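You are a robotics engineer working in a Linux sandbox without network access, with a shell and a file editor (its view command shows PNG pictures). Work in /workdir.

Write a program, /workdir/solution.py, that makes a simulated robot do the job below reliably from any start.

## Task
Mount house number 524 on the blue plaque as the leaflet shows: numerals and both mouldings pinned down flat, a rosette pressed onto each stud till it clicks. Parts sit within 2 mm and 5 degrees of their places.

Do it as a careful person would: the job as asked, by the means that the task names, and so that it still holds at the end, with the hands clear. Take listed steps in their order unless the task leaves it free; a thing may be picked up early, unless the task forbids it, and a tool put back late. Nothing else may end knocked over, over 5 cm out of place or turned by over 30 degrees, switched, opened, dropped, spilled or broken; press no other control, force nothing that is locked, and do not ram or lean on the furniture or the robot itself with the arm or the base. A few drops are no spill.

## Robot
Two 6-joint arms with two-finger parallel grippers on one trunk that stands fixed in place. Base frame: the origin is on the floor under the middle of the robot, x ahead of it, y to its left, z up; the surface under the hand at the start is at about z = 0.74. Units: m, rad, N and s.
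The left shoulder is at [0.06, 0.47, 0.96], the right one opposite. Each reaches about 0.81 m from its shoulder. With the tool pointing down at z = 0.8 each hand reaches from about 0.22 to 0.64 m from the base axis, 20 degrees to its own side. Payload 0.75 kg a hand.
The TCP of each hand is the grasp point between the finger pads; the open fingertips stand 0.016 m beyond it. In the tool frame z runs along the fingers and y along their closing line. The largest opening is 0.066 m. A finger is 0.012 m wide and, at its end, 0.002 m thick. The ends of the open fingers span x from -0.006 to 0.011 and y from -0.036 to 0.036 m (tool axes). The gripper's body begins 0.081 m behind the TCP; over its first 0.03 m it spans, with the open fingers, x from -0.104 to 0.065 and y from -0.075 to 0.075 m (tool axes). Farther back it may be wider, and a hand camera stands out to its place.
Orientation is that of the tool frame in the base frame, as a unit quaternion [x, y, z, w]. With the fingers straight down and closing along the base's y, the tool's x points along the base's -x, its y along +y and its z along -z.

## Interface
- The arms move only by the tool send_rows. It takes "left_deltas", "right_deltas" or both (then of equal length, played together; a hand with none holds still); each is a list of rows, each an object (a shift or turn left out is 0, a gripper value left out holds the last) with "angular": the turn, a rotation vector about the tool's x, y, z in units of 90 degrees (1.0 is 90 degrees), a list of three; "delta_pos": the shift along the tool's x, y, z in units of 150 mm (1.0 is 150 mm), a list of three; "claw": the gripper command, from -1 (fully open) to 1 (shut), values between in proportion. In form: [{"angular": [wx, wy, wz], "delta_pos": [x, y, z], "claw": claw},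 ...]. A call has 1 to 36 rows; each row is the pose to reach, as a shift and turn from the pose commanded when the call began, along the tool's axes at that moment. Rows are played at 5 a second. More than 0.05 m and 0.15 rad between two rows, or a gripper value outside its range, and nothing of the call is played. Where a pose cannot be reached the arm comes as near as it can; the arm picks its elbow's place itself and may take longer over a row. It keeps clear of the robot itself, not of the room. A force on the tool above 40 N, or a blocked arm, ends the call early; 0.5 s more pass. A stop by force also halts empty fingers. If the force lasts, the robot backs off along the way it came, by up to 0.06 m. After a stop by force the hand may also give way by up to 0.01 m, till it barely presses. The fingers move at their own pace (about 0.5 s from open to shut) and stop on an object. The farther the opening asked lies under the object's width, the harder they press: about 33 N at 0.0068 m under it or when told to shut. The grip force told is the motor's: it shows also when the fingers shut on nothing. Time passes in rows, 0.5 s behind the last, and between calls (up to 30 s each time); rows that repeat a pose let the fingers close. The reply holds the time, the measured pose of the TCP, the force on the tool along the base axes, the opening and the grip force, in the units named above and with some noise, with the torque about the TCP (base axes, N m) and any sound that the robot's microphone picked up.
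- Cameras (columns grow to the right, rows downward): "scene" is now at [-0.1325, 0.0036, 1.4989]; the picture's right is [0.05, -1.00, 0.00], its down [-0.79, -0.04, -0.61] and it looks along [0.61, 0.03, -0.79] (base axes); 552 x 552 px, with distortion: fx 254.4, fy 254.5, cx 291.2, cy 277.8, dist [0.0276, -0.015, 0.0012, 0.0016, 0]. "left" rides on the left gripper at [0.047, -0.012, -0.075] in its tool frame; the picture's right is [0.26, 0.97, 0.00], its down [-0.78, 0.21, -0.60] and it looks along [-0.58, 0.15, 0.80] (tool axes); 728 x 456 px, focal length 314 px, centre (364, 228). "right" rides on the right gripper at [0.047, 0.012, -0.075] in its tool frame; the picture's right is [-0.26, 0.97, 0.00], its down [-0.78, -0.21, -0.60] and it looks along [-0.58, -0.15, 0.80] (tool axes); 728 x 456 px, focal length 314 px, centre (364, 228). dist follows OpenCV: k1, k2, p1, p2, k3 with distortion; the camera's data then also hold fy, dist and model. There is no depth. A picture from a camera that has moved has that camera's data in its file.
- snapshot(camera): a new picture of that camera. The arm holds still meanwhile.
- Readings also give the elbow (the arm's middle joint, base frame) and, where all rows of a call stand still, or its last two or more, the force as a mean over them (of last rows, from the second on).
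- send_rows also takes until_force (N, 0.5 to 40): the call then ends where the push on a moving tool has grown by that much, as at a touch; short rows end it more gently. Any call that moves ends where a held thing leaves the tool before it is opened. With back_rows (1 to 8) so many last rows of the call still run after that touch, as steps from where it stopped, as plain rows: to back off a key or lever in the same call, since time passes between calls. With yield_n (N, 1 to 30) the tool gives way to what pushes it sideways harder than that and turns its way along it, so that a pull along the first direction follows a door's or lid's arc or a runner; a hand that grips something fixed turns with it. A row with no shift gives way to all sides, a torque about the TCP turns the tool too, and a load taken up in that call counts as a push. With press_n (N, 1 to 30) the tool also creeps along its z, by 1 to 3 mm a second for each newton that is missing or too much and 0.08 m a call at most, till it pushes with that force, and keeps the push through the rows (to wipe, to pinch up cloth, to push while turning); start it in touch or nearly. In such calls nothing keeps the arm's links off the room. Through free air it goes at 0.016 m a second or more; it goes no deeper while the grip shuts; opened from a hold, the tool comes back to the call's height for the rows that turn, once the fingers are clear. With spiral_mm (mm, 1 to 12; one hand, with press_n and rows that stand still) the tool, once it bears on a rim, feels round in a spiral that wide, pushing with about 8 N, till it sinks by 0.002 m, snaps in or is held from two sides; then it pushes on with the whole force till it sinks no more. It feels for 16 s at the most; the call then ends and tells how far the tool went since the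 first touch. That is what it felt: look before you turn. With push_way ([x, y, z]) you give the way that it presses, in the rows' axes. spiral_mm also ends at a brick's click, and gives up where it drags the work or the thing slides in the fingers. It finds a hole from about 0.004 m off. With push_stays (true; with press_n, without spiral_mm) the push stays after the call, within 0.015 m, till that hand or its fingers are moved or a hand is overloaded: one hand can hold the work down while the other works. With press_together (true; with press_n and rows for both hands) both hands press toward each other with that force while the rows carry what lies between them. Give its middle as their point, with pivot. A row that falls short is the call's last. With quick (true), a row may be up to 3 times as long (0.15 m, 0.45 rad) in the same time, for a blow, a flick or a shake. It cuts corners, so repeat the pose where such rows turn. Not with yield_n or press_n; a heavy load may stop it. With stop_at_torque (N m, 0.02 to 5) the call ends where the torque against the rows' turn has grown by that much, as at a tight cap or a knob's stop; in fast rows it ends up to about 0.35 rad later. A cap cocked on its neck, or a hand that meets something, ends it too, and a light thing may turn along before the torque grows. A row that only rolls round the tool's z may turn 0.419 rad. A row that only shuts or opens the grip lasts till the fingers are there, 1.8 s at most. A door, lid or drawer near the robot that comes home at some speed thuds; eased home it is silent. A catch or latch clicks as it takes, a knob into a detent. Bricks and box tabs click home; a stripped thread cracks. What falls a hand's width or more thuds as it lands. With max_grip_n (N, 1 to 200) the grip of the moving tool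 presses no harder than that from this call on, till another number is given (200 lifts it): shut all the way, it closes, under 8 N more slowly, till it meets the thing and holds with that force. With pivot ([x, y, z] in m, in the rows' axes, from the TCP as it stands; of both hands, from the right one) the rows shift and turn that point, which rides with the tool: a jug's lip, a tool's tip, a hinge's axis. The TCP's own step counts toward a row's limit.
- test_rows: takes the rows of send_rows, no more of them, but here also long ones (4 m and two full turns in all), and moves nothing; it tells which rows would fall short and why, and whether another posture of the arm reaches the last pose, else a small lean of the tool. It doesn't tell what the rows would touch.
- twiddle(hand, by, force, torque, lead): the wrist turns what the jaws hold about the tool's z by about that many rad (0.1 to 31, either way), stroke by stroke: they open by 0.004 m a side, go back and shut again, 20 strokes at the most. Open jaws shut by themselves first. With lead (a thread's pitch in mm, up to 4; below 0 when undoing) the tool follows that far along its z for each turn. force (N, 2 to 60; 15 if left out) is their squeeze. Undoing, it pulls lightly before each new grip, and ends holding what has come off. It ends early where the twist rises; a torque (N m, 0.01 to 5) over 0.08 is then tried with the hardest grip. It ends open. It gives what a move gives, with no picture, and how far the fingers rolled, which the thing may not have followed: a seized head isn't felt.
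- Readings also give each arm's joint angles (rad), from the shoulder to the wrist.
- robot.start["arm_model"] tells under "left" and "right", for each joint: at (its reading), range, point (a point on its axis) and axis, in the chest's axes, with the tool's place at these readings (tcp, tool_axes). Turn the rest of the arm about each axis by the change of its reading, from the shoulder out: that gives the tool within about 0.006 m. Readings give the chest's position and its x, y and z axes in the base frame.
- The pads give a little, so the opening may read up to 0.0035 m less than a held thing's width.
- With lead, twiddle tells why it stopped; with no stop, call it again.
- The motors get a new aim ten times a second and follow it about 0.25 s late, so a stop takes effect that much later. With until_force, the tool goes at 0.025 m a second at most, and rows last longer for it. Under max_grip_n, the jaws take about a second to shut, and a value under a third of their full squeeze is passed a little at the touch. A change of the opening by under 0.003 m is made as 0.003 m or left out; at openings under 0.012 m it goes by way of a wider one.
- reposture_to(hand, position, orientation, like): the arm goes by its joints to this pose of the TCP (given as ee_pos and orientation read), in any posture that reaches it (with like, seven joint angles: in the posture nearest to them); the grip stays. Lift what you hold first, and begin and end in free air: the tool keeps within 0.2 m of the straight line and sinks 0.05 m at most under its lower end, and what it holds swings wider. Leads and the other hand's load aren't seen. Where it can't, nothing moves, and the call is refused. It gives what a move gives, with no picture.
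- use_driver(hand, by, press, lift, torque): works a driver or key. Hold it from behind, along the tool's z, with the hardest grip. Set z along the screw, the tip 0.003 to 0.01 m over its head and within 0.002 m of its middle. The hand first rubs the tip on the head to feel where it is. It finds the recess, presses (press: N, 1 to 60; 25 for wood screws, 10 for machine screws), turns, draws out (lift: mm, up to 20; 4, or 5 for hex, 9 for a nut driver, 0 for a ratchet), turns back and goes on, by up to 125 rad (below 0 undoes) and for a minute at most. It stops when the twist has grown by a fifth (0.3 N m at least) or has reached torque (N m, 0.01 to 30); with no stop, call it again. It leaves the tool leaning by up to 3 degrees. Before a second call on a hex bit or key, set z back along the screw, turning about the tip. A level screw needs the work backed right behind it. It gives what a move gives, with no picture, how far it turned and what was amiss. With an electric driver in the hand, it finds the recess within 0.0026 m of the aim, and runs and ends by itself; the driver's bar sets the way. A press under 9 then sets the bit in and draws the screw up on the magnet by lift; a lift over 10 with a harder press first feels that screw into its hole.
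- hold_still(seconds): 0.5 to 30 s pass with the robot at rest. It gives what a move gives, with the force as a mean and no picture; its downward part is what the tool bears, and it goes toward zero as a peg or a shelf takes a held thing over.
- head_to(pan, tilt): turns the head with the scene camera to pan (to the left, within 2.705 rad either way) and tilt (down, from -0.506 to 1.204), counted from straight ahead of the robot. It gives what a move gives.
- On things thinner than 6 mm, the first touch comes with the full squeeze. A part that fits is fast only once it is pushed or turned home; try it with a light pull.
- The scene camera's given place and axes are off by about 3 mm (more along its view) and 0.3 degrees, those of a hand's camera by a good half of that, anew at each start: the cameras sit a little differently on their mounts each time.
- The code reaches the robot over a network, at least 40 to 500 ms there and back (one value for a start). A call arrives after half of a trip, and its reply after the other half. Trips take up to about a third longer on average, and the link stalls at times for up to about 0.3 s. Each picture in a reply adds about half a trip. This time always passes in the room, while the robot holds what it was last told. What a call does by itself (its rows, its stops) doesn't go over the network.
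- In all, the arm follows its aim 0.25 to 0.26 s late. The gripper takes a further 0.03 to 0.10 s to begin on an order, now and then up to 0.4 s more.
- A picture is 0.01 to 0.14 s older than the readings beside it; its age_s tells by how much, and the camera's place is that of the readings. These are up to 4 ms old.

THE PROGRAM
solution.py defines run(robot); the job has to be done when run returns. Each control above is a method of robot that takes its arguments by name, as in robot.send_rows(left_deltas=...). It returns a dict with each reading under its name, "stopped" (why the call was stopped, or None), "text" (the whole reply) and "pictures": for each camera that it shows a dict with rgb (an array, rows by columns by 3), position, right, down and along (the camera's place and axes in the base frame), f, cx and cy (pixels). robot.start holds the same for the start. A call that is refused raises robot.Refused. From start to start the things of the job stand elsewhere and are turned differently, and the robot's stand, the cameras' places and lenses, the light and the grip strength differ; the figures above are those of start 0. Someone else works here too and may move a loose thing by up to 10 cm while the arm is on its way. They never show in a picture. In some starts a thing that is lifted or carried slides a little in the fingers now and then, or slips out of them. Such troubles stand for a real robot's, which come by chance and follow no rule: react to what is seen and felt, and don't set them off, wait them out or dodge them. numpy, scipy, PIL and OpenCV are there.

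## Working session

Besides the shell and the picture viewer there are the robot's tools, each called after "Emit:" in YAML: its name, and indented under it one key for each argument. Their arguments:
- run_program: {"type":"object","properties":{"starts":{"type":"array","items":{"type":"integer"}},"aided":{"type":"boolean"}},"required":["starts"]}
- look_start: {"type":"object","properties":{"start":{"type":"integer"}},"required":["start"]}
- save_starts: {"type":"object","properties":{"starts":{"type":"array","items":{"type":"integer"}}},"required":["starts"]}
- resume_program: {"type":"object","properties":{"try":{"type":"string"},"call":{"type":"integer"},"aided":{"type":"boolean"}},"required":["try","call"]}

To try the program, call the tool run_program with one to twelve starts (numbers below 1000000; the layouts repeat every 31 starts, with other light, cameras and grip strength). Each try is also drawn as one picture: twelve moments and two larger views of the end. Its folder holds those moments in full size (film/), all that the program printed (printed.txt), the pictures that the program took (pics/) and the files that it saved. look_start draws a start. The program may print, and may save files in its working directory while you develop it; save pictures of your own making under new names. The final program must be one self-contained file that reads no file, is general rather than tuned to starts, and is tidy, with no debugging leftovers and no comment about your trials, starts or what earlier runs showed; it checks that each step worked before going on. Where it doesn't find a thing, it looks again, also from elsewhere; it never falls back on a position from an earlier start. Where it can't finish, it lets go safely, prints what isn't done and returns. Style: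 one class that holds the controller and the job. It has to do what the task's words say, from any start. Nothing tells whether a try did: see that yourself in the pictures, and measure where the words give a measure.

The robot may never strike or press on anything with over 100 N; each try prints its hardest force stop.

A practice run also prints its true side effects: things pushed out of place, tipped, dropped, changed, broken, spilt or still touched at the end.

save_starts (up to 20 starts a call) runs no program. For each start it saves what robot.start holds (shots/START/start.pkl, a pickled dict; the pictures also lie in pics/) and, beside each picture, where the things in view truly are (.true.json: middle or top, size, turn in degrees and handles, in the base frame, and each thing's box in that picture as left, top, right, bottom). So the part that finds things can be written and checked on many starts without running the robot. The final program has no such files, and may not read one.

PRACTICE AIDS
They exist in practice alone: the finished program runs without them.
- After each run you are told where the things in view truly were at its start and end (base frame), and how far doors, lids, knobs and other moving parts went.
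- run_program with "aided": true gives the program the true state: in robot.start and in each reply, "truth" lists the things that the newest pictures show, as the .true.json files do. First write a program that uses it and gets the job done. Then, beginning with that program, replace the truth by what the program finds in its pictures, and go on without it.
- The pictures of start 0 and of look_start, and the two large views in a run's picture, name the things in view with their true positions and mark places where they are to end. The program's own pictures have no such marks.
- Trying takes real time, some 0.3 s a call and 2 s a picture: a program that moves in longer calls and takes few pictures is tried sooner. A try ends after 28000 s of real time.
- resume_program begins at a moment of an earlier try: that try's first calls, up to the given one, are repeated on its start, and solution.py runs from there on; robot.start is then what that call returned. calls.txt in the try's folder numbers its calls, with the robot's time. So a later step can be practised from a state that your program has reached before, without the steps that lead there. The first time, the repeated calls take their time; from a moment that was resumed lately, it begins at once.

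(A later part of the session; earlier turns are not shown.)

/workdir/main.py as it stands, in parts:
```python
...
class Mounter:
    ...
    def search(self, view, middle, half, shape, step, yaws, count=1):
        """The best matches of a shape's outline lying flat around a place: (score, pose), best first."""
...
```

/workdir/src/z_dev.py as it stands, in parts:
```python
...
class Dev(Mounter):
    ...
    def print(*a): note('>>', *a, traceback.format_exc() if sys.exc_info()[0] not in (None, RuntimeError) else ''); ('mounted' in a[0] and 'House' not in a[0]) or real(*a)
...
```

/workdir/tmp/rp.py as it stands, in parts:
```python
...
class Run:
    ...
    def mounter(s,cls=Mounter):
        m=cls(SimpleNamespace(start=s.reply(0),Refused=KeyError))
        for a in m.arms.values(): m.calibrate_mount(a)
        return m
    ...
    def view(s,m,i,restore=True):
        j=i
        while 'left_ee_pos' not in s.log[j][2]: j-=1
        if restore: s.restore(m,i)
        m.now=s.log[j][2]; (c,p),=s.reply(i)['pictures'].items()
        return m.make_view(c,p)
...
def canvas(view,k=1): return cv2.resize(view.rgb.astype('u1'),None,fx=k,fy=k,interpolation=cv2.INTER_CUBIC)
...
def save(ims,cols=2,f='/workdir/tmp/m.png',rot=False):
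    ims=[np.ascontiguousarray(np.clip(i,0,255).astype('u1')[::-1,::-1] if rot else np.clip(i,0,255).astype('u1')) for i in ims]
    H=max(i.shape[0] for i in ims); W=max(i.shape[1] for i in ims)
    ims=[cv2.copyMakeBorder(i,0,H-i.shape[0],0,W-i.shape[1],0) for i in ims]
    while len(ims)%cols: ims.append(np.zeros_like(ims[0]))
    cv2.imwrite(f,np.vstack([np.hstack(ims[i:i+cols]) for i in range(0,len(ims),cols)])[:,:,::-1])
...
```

Emit:
run_program:
  starts: [3,4,26,8,9,12,30,27]

```text
start 3: the program ran to its end; ended at 552 s after 310 calls; force stops 0; side effects: none; picture: runs/027_start3/film.png
truly, at the start (base frame, m): blue house plaque middle [0.521, 0.086, 0.752], turned -90.0 degrees; numeral five middle [0.622, 0.357, 0.755], turned -84.0 degrees; numeral two middle [0.508, 0.381, 0.755], turned -84.0 degrees; numeral four middle [0.605, 0.512, 0.755], turned -84.0 degrees; gold moulding middle [0.577, -0.225, 0.755], turned 5.0 degrees; gold moulding middle [0.582, -0.28, 0.755], turned 5.0 degrees; gold rosette middle [0.503, -0.363, 0.75], turned 95.0 degrees; gold rosette middle [0.56, -0.358, 0.75], turned 95.0 degrees; gold rosette middle [0.618, -0.352, 0.75], turned 95.0 degrees; gold rosette middle [0.676, -0.346, 0.75], turned 95.0 degrees; trim tray middle [0.584, -0.295, 0.747], turned -85.0 degrees
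truly, at the end (base frame, m): blue house plaque middle [0.346, -0.085, 0.752], turned -112.0 degrees; numeral five middle [0.362, -0.016, 0.76], turned -112.0 degrees; numeral two middle [0.335, -0.08, 0.76], turned -112.0 degrees; numeral four middle [0.31, -0.146, 0.76], turned -112.0 degrees; gold moulding middle [0.288, -0.062, 0.76], turned 68.0 degrees; gold moulding middle [0.383, -0.099, 0.76], turned 68.0 degrees; gold rosette middle [0.241, -0.194, 0.765], turned -98.0 degrees; gold rosette middle [0.326, -0.228, 0.765], turned -38.0 degrees; gold rosette middle [0.344, 0.066, 0.765], turned 164.0 degrees; gold rosette middle [0.43, 0.032, 0.765], turned 164.0 degrees; orange t-shirt middle [0.497, -0.54, 0.775], its own corners (two of the hem, then the upper outer ends) [[0.416, -0.535, 0.742], [0.492, -0.517, 0.741], [0.513, -0.638, 0.741], [0.436, -0.467, 0.743]], the middle of its top edge [0.589, -0.593, 0.742], 17% lying open; numeral three middle [0.499, 0.465, 0.755], turned -84.0 degrees; numeral tray middle [0.558, 0.429, 0.747], turned -84.0 degrees; numeral seven middle [0.613, 0.435, 0.755], turned -84.0 degrees; trim tray middle [0.583, -0.295, 0.747], turned -85.0 degrees
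House number 524 is mounted.

start 4: the program ran to its end; ended at 443 s after 257 calls; force stops 0; side effects: hn plaque is still touched; hn rosette3 is still touched; picture: runs/027_start4/film.png
truly, at the start (base frame, m): blue house plaque middle [0.54, -0.002, 0.752], turned 166.0 degrees; numeral five middle [0.657, 0.277, 0.755], turned -72.0 degrees; numeral two middle [0.541, 0.278, 0.755], turned -72.0 degrees; numeral four middle [0.609, 0.426, 0.755], turned -72.0 degrees; gold moulding middle [0.59, -0.278, 0.755], turned 10.0 degrees; gold moulding middle [0.6, -0.332, 0.755], turned 10.0 degrees; gold rosette middle [0.527, -0.421, 0.75], turned 100.0 degrees; gold rosette middle [0.584, -0.411, 0.75], turned 100.0 degrees; gold rosette middle [0.641, -0.401, 0.75], turned 100.0 degrees; gold rosette middle [0.698, -0.39, 0.75], turned 100.0 degrees; trim tray middle [0.602, -0.347, 0.747], turned -80.0 degrees; orange t-shirt middle [0.547, -0.64, 0.775], its own corners (two of the hem, then the upper outer ends) [[0.466, -0.635, 0.742], [0.542, -0.617, 0.741], [0.563, -0.738, 0.741], [0.486, -0.567, 0.743]], the middle of its top edge [0.639, -0.693, 0.742], 17% lying open; numeral three middle [0.515, 0.357, 0.755], turned -72.0 degrees
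truly, at the end (base frame, m): blue house plaque middle [0.414, -0.097, 0.752], turned -173.0 degrees; numeral five middle [0.482, -0.077, 0.76], turned -173.0 degrees; numeral two middle [0.412, -0.086, 0.76], turned -173.0 degrees; numeral four middle [0.343, -0.094, 0.76], turned -173.0 degrees; gold moulding middle [0.419, -0.136, 0.76], turned 7.0 degrees; gold moulding middle [0.406, -0.035, 0.76], turned 7.0 degrees; gold rosette middle [0.527, -0.421, 0.75], turned 100.0 degrees; gold rosette middle [0.584, -0.411, 0.75], turned 100.0 degrees; gold rosette middle [0.546, -0.023, 0.765], turned 138.0 degrees; numeral three middle [0.515, 0.357, 0.755], turned -72.0 degrees; trim tray middle [0.602, -0.347, 0.747], turned -80.0 degrees; house number leaflet middle [0.876, -0.016, 0.873], turned -90.0 degrees; numeral tray middle [0.58, 0.335, 0.747], turned -72.0 degrees; numeral seven middle [0.633, 0.352, 0.755], turned -72.0 degrees
lower left rosette: row 1 steps farther than a row can; nothing moved; trying again
lower left rosette: row 1 steps farther than a row can; nothing moved; trying again
lower left rosette: row 1 steps farther than a row can; nothing moved; trying again
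lower left rosette: row 1 steps farther than a row can; nothing moved; trying again
lower left rosette: row 1 steps farther than a row can; nothing moved; trying again
lower left rosette: row 1 steps farther than a row can; nothing moved; trying again
lower left rosette: row 1 steps farther than a row can; nothing moved; trying again
lower left rosette: row 1 steps farther than a row can; nothing moved; trying again
lower left rosette: row 1 steps farther than a row can; nothing moved; trying again
lower left rosette: row 1 steps farther than a row can; nothing moved; trying again
lower left rosette: row 1 steps farther than a row can; nothing moved; trying again
lower left rosette: row 1 steps farther than a row can; nothing moved; trying again
The left hand could not be cleared: row 1 steps farther than a row can; nothing moved
The right hand could not be cleared: row 1 steps farther than a row can; nothing moved
Not done: upper left rosette, upper right rosette, lower left rosette, lower right rosette

start 26: the program ran to its end; ended at 354 s after 209 calls; force stops 0; side effects: hn plaque is still touched; hn rosette3 is still touched; picture: runs/027_start26/film.png
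truly, at the start (base frame, m): blue house plaque middle [0.493, 0.089, 0.752], turned -161.0 degrees; numeral five middle [0.641, 0.354, 0.755], turned -66.0 degrees; numeral two middle [0.525, 0.342, 0.755], turned -66.0 degrees; numeral four middle [0.576, 0.497, 0.755], turned -66.0 degrees; gold moulding middle [0.619, -0.17, 0.755], turned 6.0 degrees; gold moulding middle [0.625, -0.224, 0.755], turned 6.0 degrees; gold rosette middle [0.546, -0.308, 0.75], turned 96.0 degrees; gold rosette middle [0.604, -0.302, 0.75], turned 96.0 degrees; gold rosette middle [0.719, -0.29, 0.75], turned 96.0 degrees; numeral three middle [0.491, 0.418, 0.755], turned -66.0 degrees; numeral tray middle [0.558, 0.403, 0.747], turned -66.0 degrees; numeral seven middle [0.608, 0.426, 0.755], turned -66.0 degrees; orange t-shirt middle [0.547, -0.49, 0.775], its own corners (two of the hem, then the upper outer ends) [[0.466, -0.485, 0.742], [0.542, -0.467, 0.741], [0.563, -0.588, 0.741], [0.486, -0.417, 0.743]], the middle of its top edge [0.639, -0.543, 0.742], 17% lying open
truly, at the end (base frame, m): blue house plaque middle [0.41, -0.101, 0.752], turned -146.0 degrees; numeral five middle [0.462, -0.052, 0.76], turned -147.0 degrees; numeral two middle [0.403, -0.091, 0.76], turned -146.0 degrees; numeral four middle [0.345, -0.13, 0.76], turned -147.0 degrees; gold moulding middle [0.375, -0.048, 0.76], turned 34.0 degrees; gold moulding middle [0.431, -0.133, 0.76], turned 34.0 degrees; gold rosette middle [0.546, -0.308, 0.75], turned 96.0 degrees; gold rosette middle [0.604, -0.302, 0.75], turned 96.0 degrees; gold rosette middle [0.494, 0.025, 0.765], turned 168.0 degrees; numeral three middle [0.491, 0.418, 0.755], turned -66.0 degrees; trim tray middle [0.626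, -0.239, 0.747], turned -84.0 degrees; numeral tray middle [0.558, 0.403, 0.747], turned -66.0 degrees; numeral seven middle [0.608, 0.426, 0.755], turned -66.0 degrees; house number leaflet middle [0.861, 0.136, 0.873], turned -95.0 degrees
lower left rosette: row 1 steps farther than a row can; nothing moved; trying again
lower left rosette: row 1 steps farther than a row can; nothing moved; trying again
lower left rosette: row 1 steps farther than a row can; nothing moved; trying again
lower left rosette: row 1 steps farther than a row can; nothing moved; trying again
lower left rosette: row 1 steps farther than a row can; nothing moved; trying again
lower left rosette: row 1 steps farther than a row can; nothing moved; trying again
lower left rosette: row 1 steps farther than a row can; nothing moved; trying again
lower left rosette: row 1 steps farther than a row can; nothing moved; trying again
lower left rosette: row 1 steps farther than a row can; nothing moved; trying again
lower left rosette: row 1 steps farther than a row can; nothing moved; trying again
lower left rosette: row 1 steps farther than a row can; nothing moved; trying again
lower left rosette: row 1 steps farther than a row can; nothing moved; trying again
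The left hand could not be cleared: row 1 steps farther than a row can; nothing moved
The right hand could not be cleared: row 1 steps farther than a row can; nothing moved
Not done: upper left rosette, upper right rosette, lower left rosette, lower right rosette

start 8: the program ran to its end; ended at 547 s after 325 calls; force stops 0; side effects: none; picture: runs/027_start8/film.png
truly, at the start (base frame, m): blue house plaque middle [0.493, -0.024, 0.752], turned 145.0 degrees; numeral five middle [0.583, 0.266, 0.755], turned -95.0 degrees; numeral two middle [0.476, 0.312, 0.755], turned -95.0 degrees; numeral four middle [0.597, 0.422, 0.755], turned -95.0 degrees; gold moulding middle [0.556, -0.278, 0.755], turned 5.0 degrees; gold moulding middle [0.561, -0.333, 0.755], turned 5.0 degrees; gold rosette middle [0.481, -0.416, 0.75], turned 95.0 degrees; gold rosette middle [0.539, -0.41, 0.75], turned 95.0 degrees; gold rosette middle [0.597, -0.405, 0.75], turned 95.0 degrees; gold rosette middle [0.655, -0.4, 0.75], turned 95.0 degrees; trim tray middle [0.563, -0.348, 0.747], turned -85.0 degrees; numeral tray middle [0.535, 0.349, 0.747], turned -95.0 degrees; numeral three middle [0.484, 0.396, 0.755], turned -95.0 degrees; numeral seven middle [0.59, 0.344, 0.755], turned -95.0 degrees
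truly, at the end (base frame, m): blue house plaque middle [0.423, -0.114, 0.752], turned 166.0 degrees; numeral five middle [0.494, -0.119, 0.76], turned 166.0 degrees; numeral two middle [0.426, -0.102, 0.76], turned 166.0 degrees; numeral four middle [0.358, -0.086, 0.76], turned 166.0 degrees; gold moulding middle [0.438, -0.053, 0.76], turned -14.0 degrees; gold moulding middle [0.414, -0.152, 0.76], turned -14.0 degrees; gold rosette middle [0.279, -0.113, 0.765], turned 120.0 degrees; gold rosette middle [0.301, -0.024, 0.765], turned 134.0 degrees; gold rosette middle [0.551, -0.181, 0.765], turned 90.0 degrees; orange t-shirt middle [0.497, -0.64, 0.775], its own corners (two of the hem, then the upper outer ends) [[0.416, -0.635, 0.742], [0.492, -0.617, 0.741], [0.513, -0.738, 0.741], [0.436, -0.567, 0.743]], the middle of its top edge [0.589, -0.693, 0.742], 17% lying open; numeral three middle [0.484, 0.396, 0.755], turned -95.0 degrees; numeral tray middle [0.535, 0.349, 0.747], turned -95.0 degrees; trim tray middle [0.563, -0.348, 0.747], turned -85.0 degrees; numeral seven middle [0.59, 0.344, 0.755], turned -95.0 degrees
House number 524 is mounted.

start 9: the program ran to its end; ended at 580 s after 325 calls; force stops 0; side effects: none; picture: runs/027_start9/film.png
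truly, at the start (base frame, m): blue house plaque middle [0.464, 0.081, 0.752], turned -128.0 degrees; numeral five middle [0.598, 0.337, 0.755], turned -88.0 degrees; numeral two middle [0.487, 0.369, 0.755], turned -88.0 degrees; numeral four middle [0.593, 0.493, 0.755], turned -88.0 degrees; gold moulding middle [0.565, -0.223, 0.755], turned -4.0 degrees; gold moulding middle [0.562, -0.278, 0.755], turned -4.0 degrees; gold rosette middle [0.47, -0.347, 0.75], turned 86.0 degrees; gold rosette middle [0.528, -0.351, 0.75], turned 86.0 degrees; gold rosette middle [0.586, -0.354, 0.75], turned 86.0 degrees; gold rosette middle [0.644, -0.358, 0.75], turned 86.0 degrees; trim tray middle [0.561, -0.293, 0.747], turned -94.0 degrees; orange t-shirt middle [0.497, -0.54, 0.775], its own corners (two of the hem, then the upper outer ends) [[0.416, -0.535, 0.742], [0.492, -0.517, 0.741], [0.513, -0.638, 0.741], [0.436, -0.467, 0.743]], the middle of its top edge [0.589, -0.593, 0.742], 17% lying open
truly, at the end (base frame, m): blue house plaque middle [0.357, -0.096, 0.752], turned -96.0 degrees; numeral five middle [0.353, -0.025, 0.76], turned -96.0 degrees; numeral two middle [0.345, -0.095, 0.76], turned -96.0 degrees; numeral four middle [0.338, -0.164, 0.76], turned -96.0 degrees; gold moulding middle [0.396, -0.101, 0.76], turned 84.0 degrees; gold moulding middle [0.295, -0.089, 0.76], turned 84.0 degrees; gold rosette middle [0.284, -0.229, 0.765], turned 58.0 degrees; gold rosette middle [0.375, -0.239, 0.765], turned 88.0 degrees; gold rosette middle [0.315, 0.049, 0.765], turned 118.0 degrees; gold rosette middle [0.407, 0.039, 0.765], turned 140.0 degrees; orange t-shirt middle [0.497, -0.54, 0.775], its own corners (two of the hem, then the upper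 outer ends) [[0.416, -0.535, 0.742], [0.492, -0.517, 0.741], [0.513, -0.638, 0.741], [0.436, -0.467, 0.743]], the middle of its top edge [0.589, -0.593, 0.742], 17% lying open; numeral three middle [0.484, 0.453, 0.755], turned -88.0 degrees; numeral tray middle [0.541, 0.413, 0.747], turned -88.0 degrees; numeral seven middle [0.596, 0.415, 0.755], turned -88.0 degrees; trim tray middle [0.559, -0.293, 0.747], turned -94.0 degrees
House number 524 is mounted.

start 12: the program ran to its end; ended at 580 s after 335 calls; force stops 0; side effects: none; picture: runs/027_start12/film.png
truly, at the start (base frame, m): blue house plaque middle [0.517, -0.022, 0.752], turned -88.0 degrees; numeral five middle [0.535, 0.256, 0.755], turned -114.0 degrees; numeral two middle [0.449, 0.333, 0.755], turned -114.0 degrees; numeral four middle [0.598, 0.398, 0.755], turned -114.0 degrees; gold moulding middle [0.591, -0.325, 0.755], turned -12.0 degrees; gold moulding middle [0.58, -0.379, 0.755], turned -12.0 degrees; gold rosette middle [0.48, -0.434, 0.75], turned 78.0 degrees; gold rosette middle [0.537, -0.446, 0.75], turned 78.0 degrees; gold rosette middle [0.593, -0.458, 0.75], turned 78.0 degrees; gold rosette middle [0.65, -0.47, 0.75], turned 78.0 degrees; trim tray middle [0.577, -0.393, 0.747], turned -102.0 degrees; orange t-shirt middle [0.497, -0.64, 0.775], its own corners (two of the hem, then the upper outer ends) [[0.416, -0.635, 0.742], [0.492, -0.617, 0.741], [0.513, -0.738, 0.741], [0.436, -0.567, 0.743]], the middle of its top edge [0.589, -0.693, 0.742], 17% lying open; numeral tray middle [0.516, 0.349, 0.747], turned -114.0 degrees; numeral seven middle [0.566, 0.327, 0.755], turned -114.0 degrees
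truly, at the end (base frame, m): blue house plaque middle [0.338, -0.095, 0.752], turned -90.0 degrees; numeral five middle [0.327, -0.025, 0.76], turned -90.0 degrees; numeral two middle [0.326, -0.095, 0.76], turned -90.0 degrees; numeral four middle [0.326, -0.165, 0.76], turned -90.0 degrees; gold moulding middle [0.378, -0.095, 0.76], turned 90.0 degrees; gold moulding middle [0.276, -0.095, 0.76], turned 90.0 degrees; gold rosette middle [0.28, -0.235, 0.765], turned 86.0 degrees; gold rosette middle [0.372, -0.235, 0.765], turned 116.0 degrees; gold rosette middle [0.28, 0.045, 0.765], turned 145.0 degrees; gold rosette middle [0.372, 0.045, 0.765], turned 139.0 degrees; orange t-shirt middle [0.497, -0.64, 0.775], its own corners (two of the hem, then the upper outer ends) [[0.416, -0.635, 0.742], [0.492, -0.617, 0.741], [0.513, -0.738, 0.741], [0.436, -0.567, 0.743]], the middle of its top edge [0.589, -0.693, 0.742], 17% lying open; numeral three middle [0.483, 0.41, 0.755], turned -114.0 degrees; numeral tray middle [0.516, 0.349, 0.747], turned -114.0 degrees; trim tray middle [0.577, -0.393, 0.747], turned -102.0 degrees; numeral seven middle [0.566, 0.327, 0.755], turned -114.0 degrees
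House number 524 is mounted.

start 30: the program ran to its end; ended at 1057 s after 523 calls; force stops 0; side effects: none; picture: runs/027_start30/film.png
truly, at the start (base frame, m): blue house plaque middle [0.486, -0.039, 0.752], turned 24.0 degrees; numeral five middle [0.666, 0.248, 0.755], turned -88.0 degrees; numeral two middle [0.554, 0.279, 0.755], turned -88.0 degrees; numeral four middle [0.659, 0.403, 0.755], turned -88.0 degrees; gold moulding middle [0.607, -0.317, 0.755], turned 10.0 degrees; gold moulding middle [0.616, -0.372, 0.755], turned 10.0 degrees; gold rosette middle [0.543, -0.46, 0.75], turned 100.0 degrees; gold rosette middle [0.6, -0.45, 0.75], turned 100.0 degrees; gold rosette middle [0.657, -0.441, 0.75], turned 100.0 degrees; gold rosette middle [0.714, -0.431, 0.75], turned 100.0 degrees; trim tray middle [0.618, -0.386, 0.747], turned -80.0 degrees; orange t-shirt middle [0.547, -0.64, 0.775], its own corners (two of the hem, then the upper outer ends) [[0.466, -0.635, 0.742], [0.542, -0.617, 0.741], [0.563, -0.738, 0.741], [0.486, -0.567, 0.743]], the middle of its top edge [0.639, -0.693, 0.742], 17% lying open
truly, at the end (base frame, m): blue house plaque middle [0.397, -0.086, 0.752], turned -56.0 degrees; numeral five middle [0.348, -0.034, 0.76], turned -56.0 degrees; numeral two middle [0.387, -0.093, 0.76], turned -56.0 degrees; numeral four middle [0.426, -0.151, 0.76], turned -56.0 degrees; gold moulding middle [0.345, -0.121, 0.76], turned 124.0 degrees; gold moulding middle [0.43, -0.064, 0.76], turned 124.0 degrees; gold rosette middle [0.503, -0.183, 0.765], turned 143.0 degrees; gold rosette middle [0.347, 0.049, 0.765], turned 132.0 degrees; gold rosette middle [0.657, -0.246, 0.75], turned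 6.0 degrees; gold rosette middle [0.425, 0.152, 0.75], turned 91.0 degrees; orange t-shirt middle [0.547, -0.64, 0.775], its own corners (two of the hem, then the upper outer ends) [[0.466, -0.635, 0.742], [0.542, -0.617, 0.741], [0.563, -0.738, 0.741], [0.486, -0.567, 0.743]], the middle of its top edge [0.639, -0.693, 0.742], 17% lying open; numeral three middle [0.551, 0.363, 0.755], turned -88.0 degrees; trim tray middle [0.618, -0.386, 0.747], turned -80.0 degrees; numeral tray middle [0.608, 0.323, 0.747], turned -88.0 degrees; numeral seven middle [0.663, 0.326, 0.755], turned -88.0 degrees
upper left rosette: stopped in row 26 (right hand): the held thing left the tool; the commanded pose is now the measured one; trying again
upper left rosette: no grip reaches both the part and its place; trying again
upper left rosette: stopped in row 9 (right hand): the held thing left the tool; the commanded pose is now the measured one; trying again
lower left rosette: the part is no longer where it was; trying again
lower left rosette: the part is no longer where it was; trying again
lower left rosette: the part is no longer where it was; trying again
lower left rosette: the part is no longer where it was; trying again
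lower left rosette: the part is no longer where it was; trying again
lower left rosette: the part is no longer where it was; trying again
lower left rosette: the part is no longer where it was; trying again
lower left rosette: the part is no longer where it was; trying again
lower left rosette: the part is no longer where it was; trying again
lower left rosette: the part is no longer where it was; trying again
solution.py:982: RuntimeWarning: invalid value encountered in subtract
  picking -= picking.min()
lower left rosette: no grip reaches both the part and its place; trying again
lower left rosette: no grip reaches both the part and its place; trying again
Not done: lower left rosette, lower right rosette

start 27: the program ran to its end; ended at 629 s after 342 calls; force stops 0; side effects: none; picture: runs/027_start27/film.png
truly, at the start (base frame, m): blue house plaque middle [0.493, 0.054, 0.752], turned 19.0 degrees; numeral five middle [0.592, 0.322, 0.755], turned -111.0 degrees; numeral two middle [0.502, 0.396, 0.755], turned -111.0 degrees; numeral four middle [0.648, 0.468, 0.755], turned -111.0 degrees; gold moulding middle [0.599, -0.28, 0.755], turned 2.0 degrees; gold moulding middle [0.601, -0.335, 0.755], turned 2.0 degrees; gold rosette middle [0.517, -0.414, 0.75], turned 92.0 degrees; gold rosette middle [0.575, -0.411, 0.75], turned 92.0 degrees; gold rosette middle [0.633, -0.409, 0.75], turned 92.0 degrees; gold rosette middle [0.691, -0.407, 0.75], turned 92.0 degrees; trim tray middle [0.602, -0.35, 0.747], turned -88.0 degrees
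truly, at the end (base frame, m): blue house plaque middle [0.322, -0.063, 0.752], turned 74.0 degrees; numeral five middle [0.315, -0.134, 0.76], turned 74.0 degrees; numeral two middle [0.334, -0.066, 0.76], turned 74.0 degrees; numeral four middle [0.353, 0.001, 0.76], turned 74.0 degrees; gold moulding middle [0.383, -0.081, 0.76], turned 74.0 degrees; gold moulding middle [0.285, -0.052, 0.76], turned 74.0 degrees; gold rosette middle [0.339, -0.214, 0.765], turned -36.0 degrees; gold rosette middle [0.251, -0.189, 0.765], turned -65.0 degrees; gold rosette middle [0.328, 0.081, 0.765], turned 174.0 degrees; gold rosette middle [0.416, 0.055, 0.765], turned 166.0 degrees; orange t-shirt middle [0.547, -0.59, 0.775], its own corners (two of the hem, then the upper outer ends) [[0.467, -0.585, 0.742], [0.542, -0.567, 0.741], [0.564, -0.688, 0.741], [0.487, -0.517, 0.743]], the middle of its top edge [0.639, -0.642, 0.742], 17% lying open; numeral three middle [0.533, 0.474, 0.755], turned -111.0 degrees; numeral tray middle [0.569, 0.415, 0.747], turned -111.0 degrees; numeral seven middle [0.62, 0.395, 0.755], turned -111.0 degrees; trim tray middle [0.601, -0.351, 0.747], turned -88.0 degrees
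House number 524 is mounted.
```

```bash
cd /workdir
awk '/===== lower left rosette/{f=1} f' runs/027_start4/notes.txt | cut -c1-150 | head -18 | tail -10; awk '/===== upper left rosette/{f=1} f' runs/027_start30/notes.txt | cut -c1-150 | grep -v "creep" | head -90
```

```text
 229   plaque r rings 0 sup 0.97 n 92 d [-0.5  0.3  0.2  0.   0.  -0.1] at [ 415.   -81.5 -172.5]
 231     creep aim [-0.  -0.  10.5] at [ 0.6  0.3 11.6 -0.  -0.1 -0.3] F 3.4
 232   load sup 0.98 [16 24 16 16] [-0.5  0.1 -0.4 -0.   1.5  0. ] gap 0.0189
 232   plaque r None
 233     creep aim [-0. -0.  4.] at [-0.1  0.6  5.5 -0.1 -0.1  0.1] F 2.6
 234     creep aim [-0.  -0.   1.5] at [ 1.   0.7  5.7  0.2 -0.4  0.2] F 3.9
 236   load sup 1.00 [16 24 16 16] [-0.6  0.  -0.2 -0.   1.5  0. ] gap 0.0189
 236   plaque r rings 0 sup 0.84 n 76 d [-0.4 -0.   0.1 -0.  -0.  -0.1] at [ 415.1  -81.4 -172.7]
 238     creep aim [ 0.  -0.  10.5] at [ 1.8 -0.1 13.4 -0.1 -0.5  0.2] F 3.0
 239   load sup 0.98 [16 24 16 16] [-0.5  0.1 -0.3 -0.   1.7  0. ] gap 0.0189
 229 ===== upper left rosette t 488.3
 231   spot sup 1.00 n 91 sides [22 24 33 34] [ 710.4 -434.5  754.8    0.    -0.    -0. ]
 231 grip lean 32 strain 3.68 2.55
 234   refine pick sup 1.00 n 89 sides [20 24 35 34] [ 710.9 -434.7  755.1    0.     0.     0.1] d [ 0.5 -0.2  0.3  0.   0.   0.1]
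 237   refine pick sup 0.92 n 82 sides [15 24 35 30] [ 710.6 -434.5  755.8    0.     0.     0.1] d [-0.3  0.2  0.6 -0.   0.   0. ]
 238     sink [-1.   0.4 -0.6] [-1.   0.4 -0.6]
 241   load sup 1.00 [16 24 16 16] [-1.2  0.1  0.8 -0.   1.7  0. ] gap 0.0186
 242 !! ['stopped in row 26 (right hand): the held thing left the tool; the commanded pose is now the measured one']
 242 >> upper left rosette: stopped in row 26 (right hand): the held thing left the tool; the commanded pose is now the measured one; trying again 
 242 recover
 244 in step right False
 247   spot sup 0.86 n 77 sides [19 15 26 31] [425.  149.5 755.4  -0.   -0.   21.8]
 247 >> upper left rosette: no grip reaches both the part and its place; trying again 
 247 recover
 250   spot sup 1.00 n 93 sides [29 32 33 33] [ 653.3 -444.2  755.4   -0.    -0.    -0. ]
 250 grip lean 16 strain 0.64 0.77
 253   refine pick sup 0.90 n 81 sides [19 24 30 29] [ 652.8 -444.1  756.4   -0.    -0.     0. ] d [-0.5  0.1  1.  -0.  -0.   0. ]
 256   refine pick sup 0.92 n 86 sides [26 24 32 27] [ 653.  -444.   756.6    0.    -0.     0.1] d [ 0.2  0.1  0.3  0.  -0.   0.1]
 257     sink [ 1.3 -0.2  0.3] [ 1.3 -0.2  0.3]
 260   load sup 1.00 [20 24 16 16] [ 2.   0.2 -0.  -0.   0.8  0. ] gap 0.0186
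 261 !! ['stopped in row 9 (right hand): the held thing left the tool; the commanded pose is now the measured one']
 261 >> upper left rosette: stopped in row 9 (right hand): the held thing left the tool; the commanded pose is now the measured one; trying again 
 261 recover
 263 in step right False
 266   spot sup 0.99 n 90 sides [32 33 33 23] [ 596.6 -454.2  755.7   -0.     0.     0. ]
 266 drag left [-0.14  -0.046] [-0.02  -0.035] expect [378.4 -94.5 -54.3]
 270   plaque l rings 0 sup 0.91 n 799 d [-0.5  1.2  0.5 -0.1 -0.  -0.2] at [388.8 -71.5 -60.9]
 272     sink [-1.6  0.9 -1.6] [-1.6  0.9 -1.6]
 279   plaque l rings 0 sup 0.93 n 641 d [-0.3 -0.3 -0.3  0.1  0.  -0.1] at [387.6 -93.7 -56.2]
 279 grip lean 8 strain 0.17 0.35
 284   refine pick sup 0.99 n 89 sides [24 24 33 32] [ 595.8 -453.8  756.1   -0.     0.    -0. ] d [-0.8  0.3  0.4 -0.   0.  -0.1]
 287   refine pick sup 1.00 n 90 sides [24 24 33 33] [ 595.9 -454.   756.3   -0.     0.    -0.2] d [ 0.1 -0.1  0.3 -0.  -0.  -0.1]
 288     sink [-2.8 -0.5 -2.9] [-2.8 -0.5 -2.9]
 291   load sup 1.00 [21 16 14 12] [-2.9  0.2 -2.8 -0.  -0.5 -0. ] gap 0.0186
 293   load sup 1.00 [21 16 14 12] [-2.9  0.2 -2.5 -0.  -0.5 -0. ] gap 0.0186
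 293   plaque r None
 295   load sup 0.83 [16 16  9 11] [-2.7  0.2 -3.1 -0.  -0.6 -0. ] gap 0.0186
 295   plaque r rings 0 sup 0.97 n 727 d [ 0.5 -1.  -0.  -0.  -0.1 -0. ] at [387.1 -94.9 -56.2]
 299   load sup 0.98 [21 15 14 12] [-2.8  0.2 -3.   0.  -0.4 -0. ] gap 0.0186
 299   plaque r rings 0 sup 0.97 n 73 d [ 0.3  0.5  0.3  0.  -0.   0.1] at [387.8 -94.2 -56.1]
 301     bear 11 F [2.2, 3.6, 16.4] at [ 0.7 -0.6  1.6]
 302 !! ['heard: snap']
 302     bear 14 F [-1.5, -0.6, 18.6] at [ 0.6 -0.7 -0.8]
 307   plaque r rings 0 sup 0.95 n 444 d [ 0.2 -0.5  0.1 -0.1  0.  -0. ] at [387.2 -94.6 -56.2]
 307   refine judge sup 0.92 n 84 sides [31 29 22 24] [347.9  47.2 770.9   0.   -0.  -56.2] d [ 0.3  0.1  0.   0.  -0.  -0. ]
 307 >> upper left rosette: mounted 
 307 ===== upper right rosette t 655.0
 309   spot sup 1.00 n 90 sides [33 33 24 24] [ 539.5 -463.9  754.8   -0.    -0.    21.8]
 309 grip lean 0 strain 0.0 0.0
 312   refine pick sup 0.91 n 82 sides [23 27 31 24] [ 539.2 -462.7  756.9   -0.    -0.    21.9] d [ 0.2  1.2  2.1 -0.   0.   0.1]
 315   refine pick sup 0.99 n 89 sides [24 32 33 24] [ 538.8 -462.7  757.2   -0.1    0.    21.9] d [-0.4  0.2  0.3 -0.   0.   0. ]
 316     sink [-1.5 -0.2 -2.1] [-1.5 -0.2 -2.1]
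 319   load sup 0.96 [16 18 10 11] [-1.7  0.1 -1.4 -0.  -0.2  0. ] gap 0.0186
 321   load sup 1.00 [18 18 10 12] [-1.6  0.2 -2.   0.  -0.2 -0. ] gap 0.0186
 321   plaque r rings 0 sup 0.82 n 101 d [-0.5 -1.2 -0.  -0.  -0.  -0.1] at [386.1 -94.8 -56.3]
 324   load sup 0.96 [18 16 10 12] [-1.3  0.3 -2.7 -0.  -0.3 -0. ] gap 0.0186
 324   plaque r rings 0 sup 0.90 n 76 d [-0.1  0.   0.1 -0.  -0.   0. ] at [386.4 -94.3 -56.3]
 327     bear 11 F [2.3, 1.8, 14.0] at [0.2 0.4 1.4]
 328 !! ['heard: snap']
 328     bear 14 F [3.4, 1.3, 16.4] at [ 0.1 -0.2 -1.6]
 333   plaque r rings 0 sup 0.89 n 260 d [ 0.  -0.3 -0.2 -0.1 -0.  -0.1] at [386.2 -94.5 -56.4]
 333   refine judge sup 0.97 n 88 sides [35 30 25 24] [ 502.2 -185.8  770.9    0.    -0.   -56.4] d [ 0.2 -0.1  0.   0.  -0.   0. ]
 333 >> upper right rosette: mounted 
 333 ===== lower left rosette t 701.9
 335   spot None
 337   spot sup 0.87 n 55 sides [32 11  4 33] [ 656.2 -245.2  755.9    0.    -0.    -0. ]
 337 grip lean 16 strain 1.63 0.65
 340   refine pick sup 0.30 n 27 sides [11  7  0 14] [ 656.9 -246.5  755.8   -0.     0.     0. ] d [ 0.7 -1.3 -0.1 -0.   0.   0. ]
 340   spot None
 340 >> lower left rosette: the part is no longer where it was; trying again 
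 340 recover
 344   spot None
 346   spot None
 348   spot None
 350   spot None
 352   spot None
 354   spot None
 356   spot None
 358   spot None
 361   spot None
 363   spot None
 365   spot sup 0.83 n 75 sides [29 24 21 18] [ 656.3 -246.2  755.5    0.     0.     0. ]
 365 grip lean 16 strain 1.62 0.65
 368   refine pick sup 0.31 n 28 sides [12  7  1 15] [ 657.  -246.7  755.3   -0.     0.     0.1] d [ 0.7 -0.5 -0.2 -0.   0.   0.1]
 368   spot None
 368 >> lower left rosette: the part is no longer where it was; trying again 
 368 recover
 372   spot None
 374   spot None
 376   spot None
```

```bash
cd /workdir; cat > tmp/slides.py <<'EOF'
import sys,glob,re,numpy as np
np.set_printoptions(suppress=True,legacy='1.25')
for d in sorted(sum([glob.glob(f'/workdir/runs/{int(n):03d}_start*') for n in sys.argv[1:]],[])):
    last=None; step=''; out=[]; contact=False
    for l in open(d+'/notes.txt'):
        if '=====' in l: step=' '.join(l.split()[2:-2])
        if 'grip lean' in l: last=np.zeros(6); contact=False; lean=l.split()[3]; k=0
        if 'wiggle' in l or 'bear' in l or ('creep aim' in l and float(re.search(r'aim \[(.*?)\]',l).group(1).split()[2])<9): contact=True
        if 'left the tool' in l and '!!' in l: out.append(f'{l.split()[0]} {step} lean {lean} OUT {re.search("row .*?hand",l).group(0)}')
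        if 'slipped' in l: out.append(f'{l.split()[0]} {step} SLIPPED')
        m=re.search(r'  load .*\[(.*?)\] gap',l)
        if m and last is not None:
            v=np.array(m.group(1).split(),float); dv=v-last
            if not contact and (np.abs(dv[:3]).max()>(1.6 if k else 3.2) or np.abs(dv[3:]).max()>2.5): out.append(f'{l.split()[0]} {step} look{k} {dv.round(1)}')
            last=v; contact=False; k+=1
    print(d[-12:],'; '.join(out))
EOF
python3 tmp/slides.py 23 26 27;  awk '/===== lower left rosette/{f=1} f' runs/027_start4/notes.txt | cut -c1-150 | sed -n 19,26p;  awk '/===== lower left rosette/{f=1} f' runs/027_start26/notes.txt | cut -c1-150 | sed -n 8,18p
```

```text
s/023_start0 
s/023_start1 36 numeral 5 lean 8 OUT row 10 (left hand; 153 upper moulding look0 [-1.2  0.1 -4.9 -0.  -0.5  0.1]; 248 upper right rosette look2 [-0.4 -0.1  2.   0.   0.   0. ]
/023_start10 
/026_start11 244 upper right rosette lean 0 OUT row 7 (left hand
/026_start26 
s/026_start3 142 upper moulding look0 [-2.9  0.1 -3.4 -0.   0.1  0.1]; 148 upper moulding look2 [ 0.   0.2 -2.4  0.   1.   0.2]; 166 upper moulding look7 [ 6.  -0.1  0.2  0.1  1.   0.2]; 176 upper moulding look10 [-4.1 -0.3  2.4  0.   0.3  0. ]
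s/026_start4 148 upper moulding look1 [-5.8  0.1  0.4  0.   1.6  0.3]; 158 upper moulding look4 [ 6.1  0.4 -2.2 -0.1 -0.6 -0.4]; 209 upper moulding look0 [ 0.8  0.7 -2.6 -0.1 15.3 -0.8]; 234 upper moulding look0 [ 0.6  0.5 -3.1  0.1  4.3  0.5]; 261 upper moulding look0 [ 0.3  0.6 -2.7 -0.1  7.3 -0.7]; 286 upper moulding look0 [ 0.8  0.6 -1.7 -0.1  7.8 -0.7]; 288 upper moulding look1 [-1.8 -0.6  3.1  0.2  5.1  1.2]; 298 upper moulding look4 [ 4.6  0.  -1.3 -0.2 -1.2 -0.4]
s/026_start5 145 upper moulding look1 [-5.8  0.   0.3  0.   1.6  0.3]; 155 upper moulding look4 [ 7.2  0.2 -2.  -0.1 -0.8 -0.2]
s/026_start7 
/027_start12 144 upper moulding look1 [-0.3 -0.1  0.2  0.   2.9  0.6]
/027_start26 186 lower left rosette look0 [-3.6 -0.  -0.3 -0.   0.8  0. ]
/027_start27 221 lower right rosette look0 [ 1.2  0.2  1.4 -0.   5.6  0. ]; 293 lower left rosette look0 [-0.6  0.5 -1.3 -0.  14.9 -0. ]; 295 lower left rosette look1 [ -0.3  -0.3   0.8   0.  -16.4   0. ]; 298 lower left rosette look2 [ 0.6  0.1 -1.7  0.   0.   0. ]
s/027_start3 152 upper moulding look2 [-6.3 -0.2 -1.   0.   2.2  0.3]; 159 upper moulding look4 [ 9.3  0.2 -1.3  0.  -1.8 -0.4]
/027_start30 242 upper left rosette lean 32 OUT row 26 (right hand; 261 upper left rosette lean 16 OUT row 9 (right hand
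s/027_start4 187 upper moulding look0 [-10.3   0.   -4.   -0.    0.1   0.1]; 200 upper moulding look4 [ 7.3  0.6 -3.1 -0.1 -0.5 -0.3]
s/027_start8 109 numeral 4 look1 [ 0.4  0.   0.2  0.   2.9 -0.3]
s/027_start9 80 numeral 4 look0 [-4.9 -0.2 -1.2  0.2 -0.5 -0.3]; 154 lower moulding look4 [ 4.   0.4 -1.7 -0.1 -0.2  0. ]
 239   plaque r None
 240     creep aim [0. 0. 4.] at [ 0.9 -0.   4.5 -0.1 -0.2  0.1] F 5.2
 241     creep aim [0.  0.  1.5] at [ 1.4 -0.   4.1 -0.1 -0.5  0.1] F 5.5
 242     bear 11 F [-3.8, -3.5, 15.3] at [0.1 0.2 0.9]
 243 !! ['heard: snap']
 243     bear 14 F [2.3, 1.7, 17.8] at [ 0.2  0.6 -1.7]
 243 >> lower left rosette: row 1 steps farther than a row can; nothing moved; trying again Traceback (most recent call last):
  File "solution.py", line 1410, in mount
 188   load sup 0.98 [14 18 16 11] [-3.6  0.  -0.  -0.   1.1  0. ] gap 0.0186
 188   plaque r rings 0 sup 0.88 n 85 d [-0.   0.7  0.1  0.1  0.  -0.2] at [ 403.1  -87.8 -146.2]
 190     creep aim [-0.  -0.  10.5] at [ 0.6 -0.4 12.9 -0.3 -0.2  0.2] F 4.1
 191   load sup 0.94 [15 15 13 11] [-3.6  0.  -0.3 -0.   1.1  0. ] gap 0.0186
 191   plaque r rings 0 sup 0.72 n 53 d [-0.2 -0.1  0.2 -0.  -0.  -0.1] at [ 403.1  -87.  -146.2]
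 192     creep aim [-0. -0.  4.] at [-0.2 -0.5  5.5 -0.3 -0.   0.1] F 4.8
 193     creep aim [-0.  -0.   1.5] at [ 0.2 -0.1  1.8 -0.2 -0.   0.1] F 4.2
 194     bear 11 F [5.1, 4.3, 14.8] at [-0.1  0.1  0.7]
 195     bear 14 F [-3.7, -3.7, 20.6] at [ 0.2 -0.2 -0.1]
 195 >> lower left rosette: row 1 steps farther than a row can; nothing moved; trying again Traceback (most recent call last):
  File "solution.py", line 1410, in mount
```

```bash
cd /workdir/tmp; cat > v7.py <<'EOF'
from rp import *
R=Run(27,30); m=R.mounter(); ims=[]
for i in (241,247,260,337,340,365):
    v=R.view(m,i); ims.append(canvas(v))
save(ims,2)
EOF
python3 v7.py
```

```text
(no output)
```

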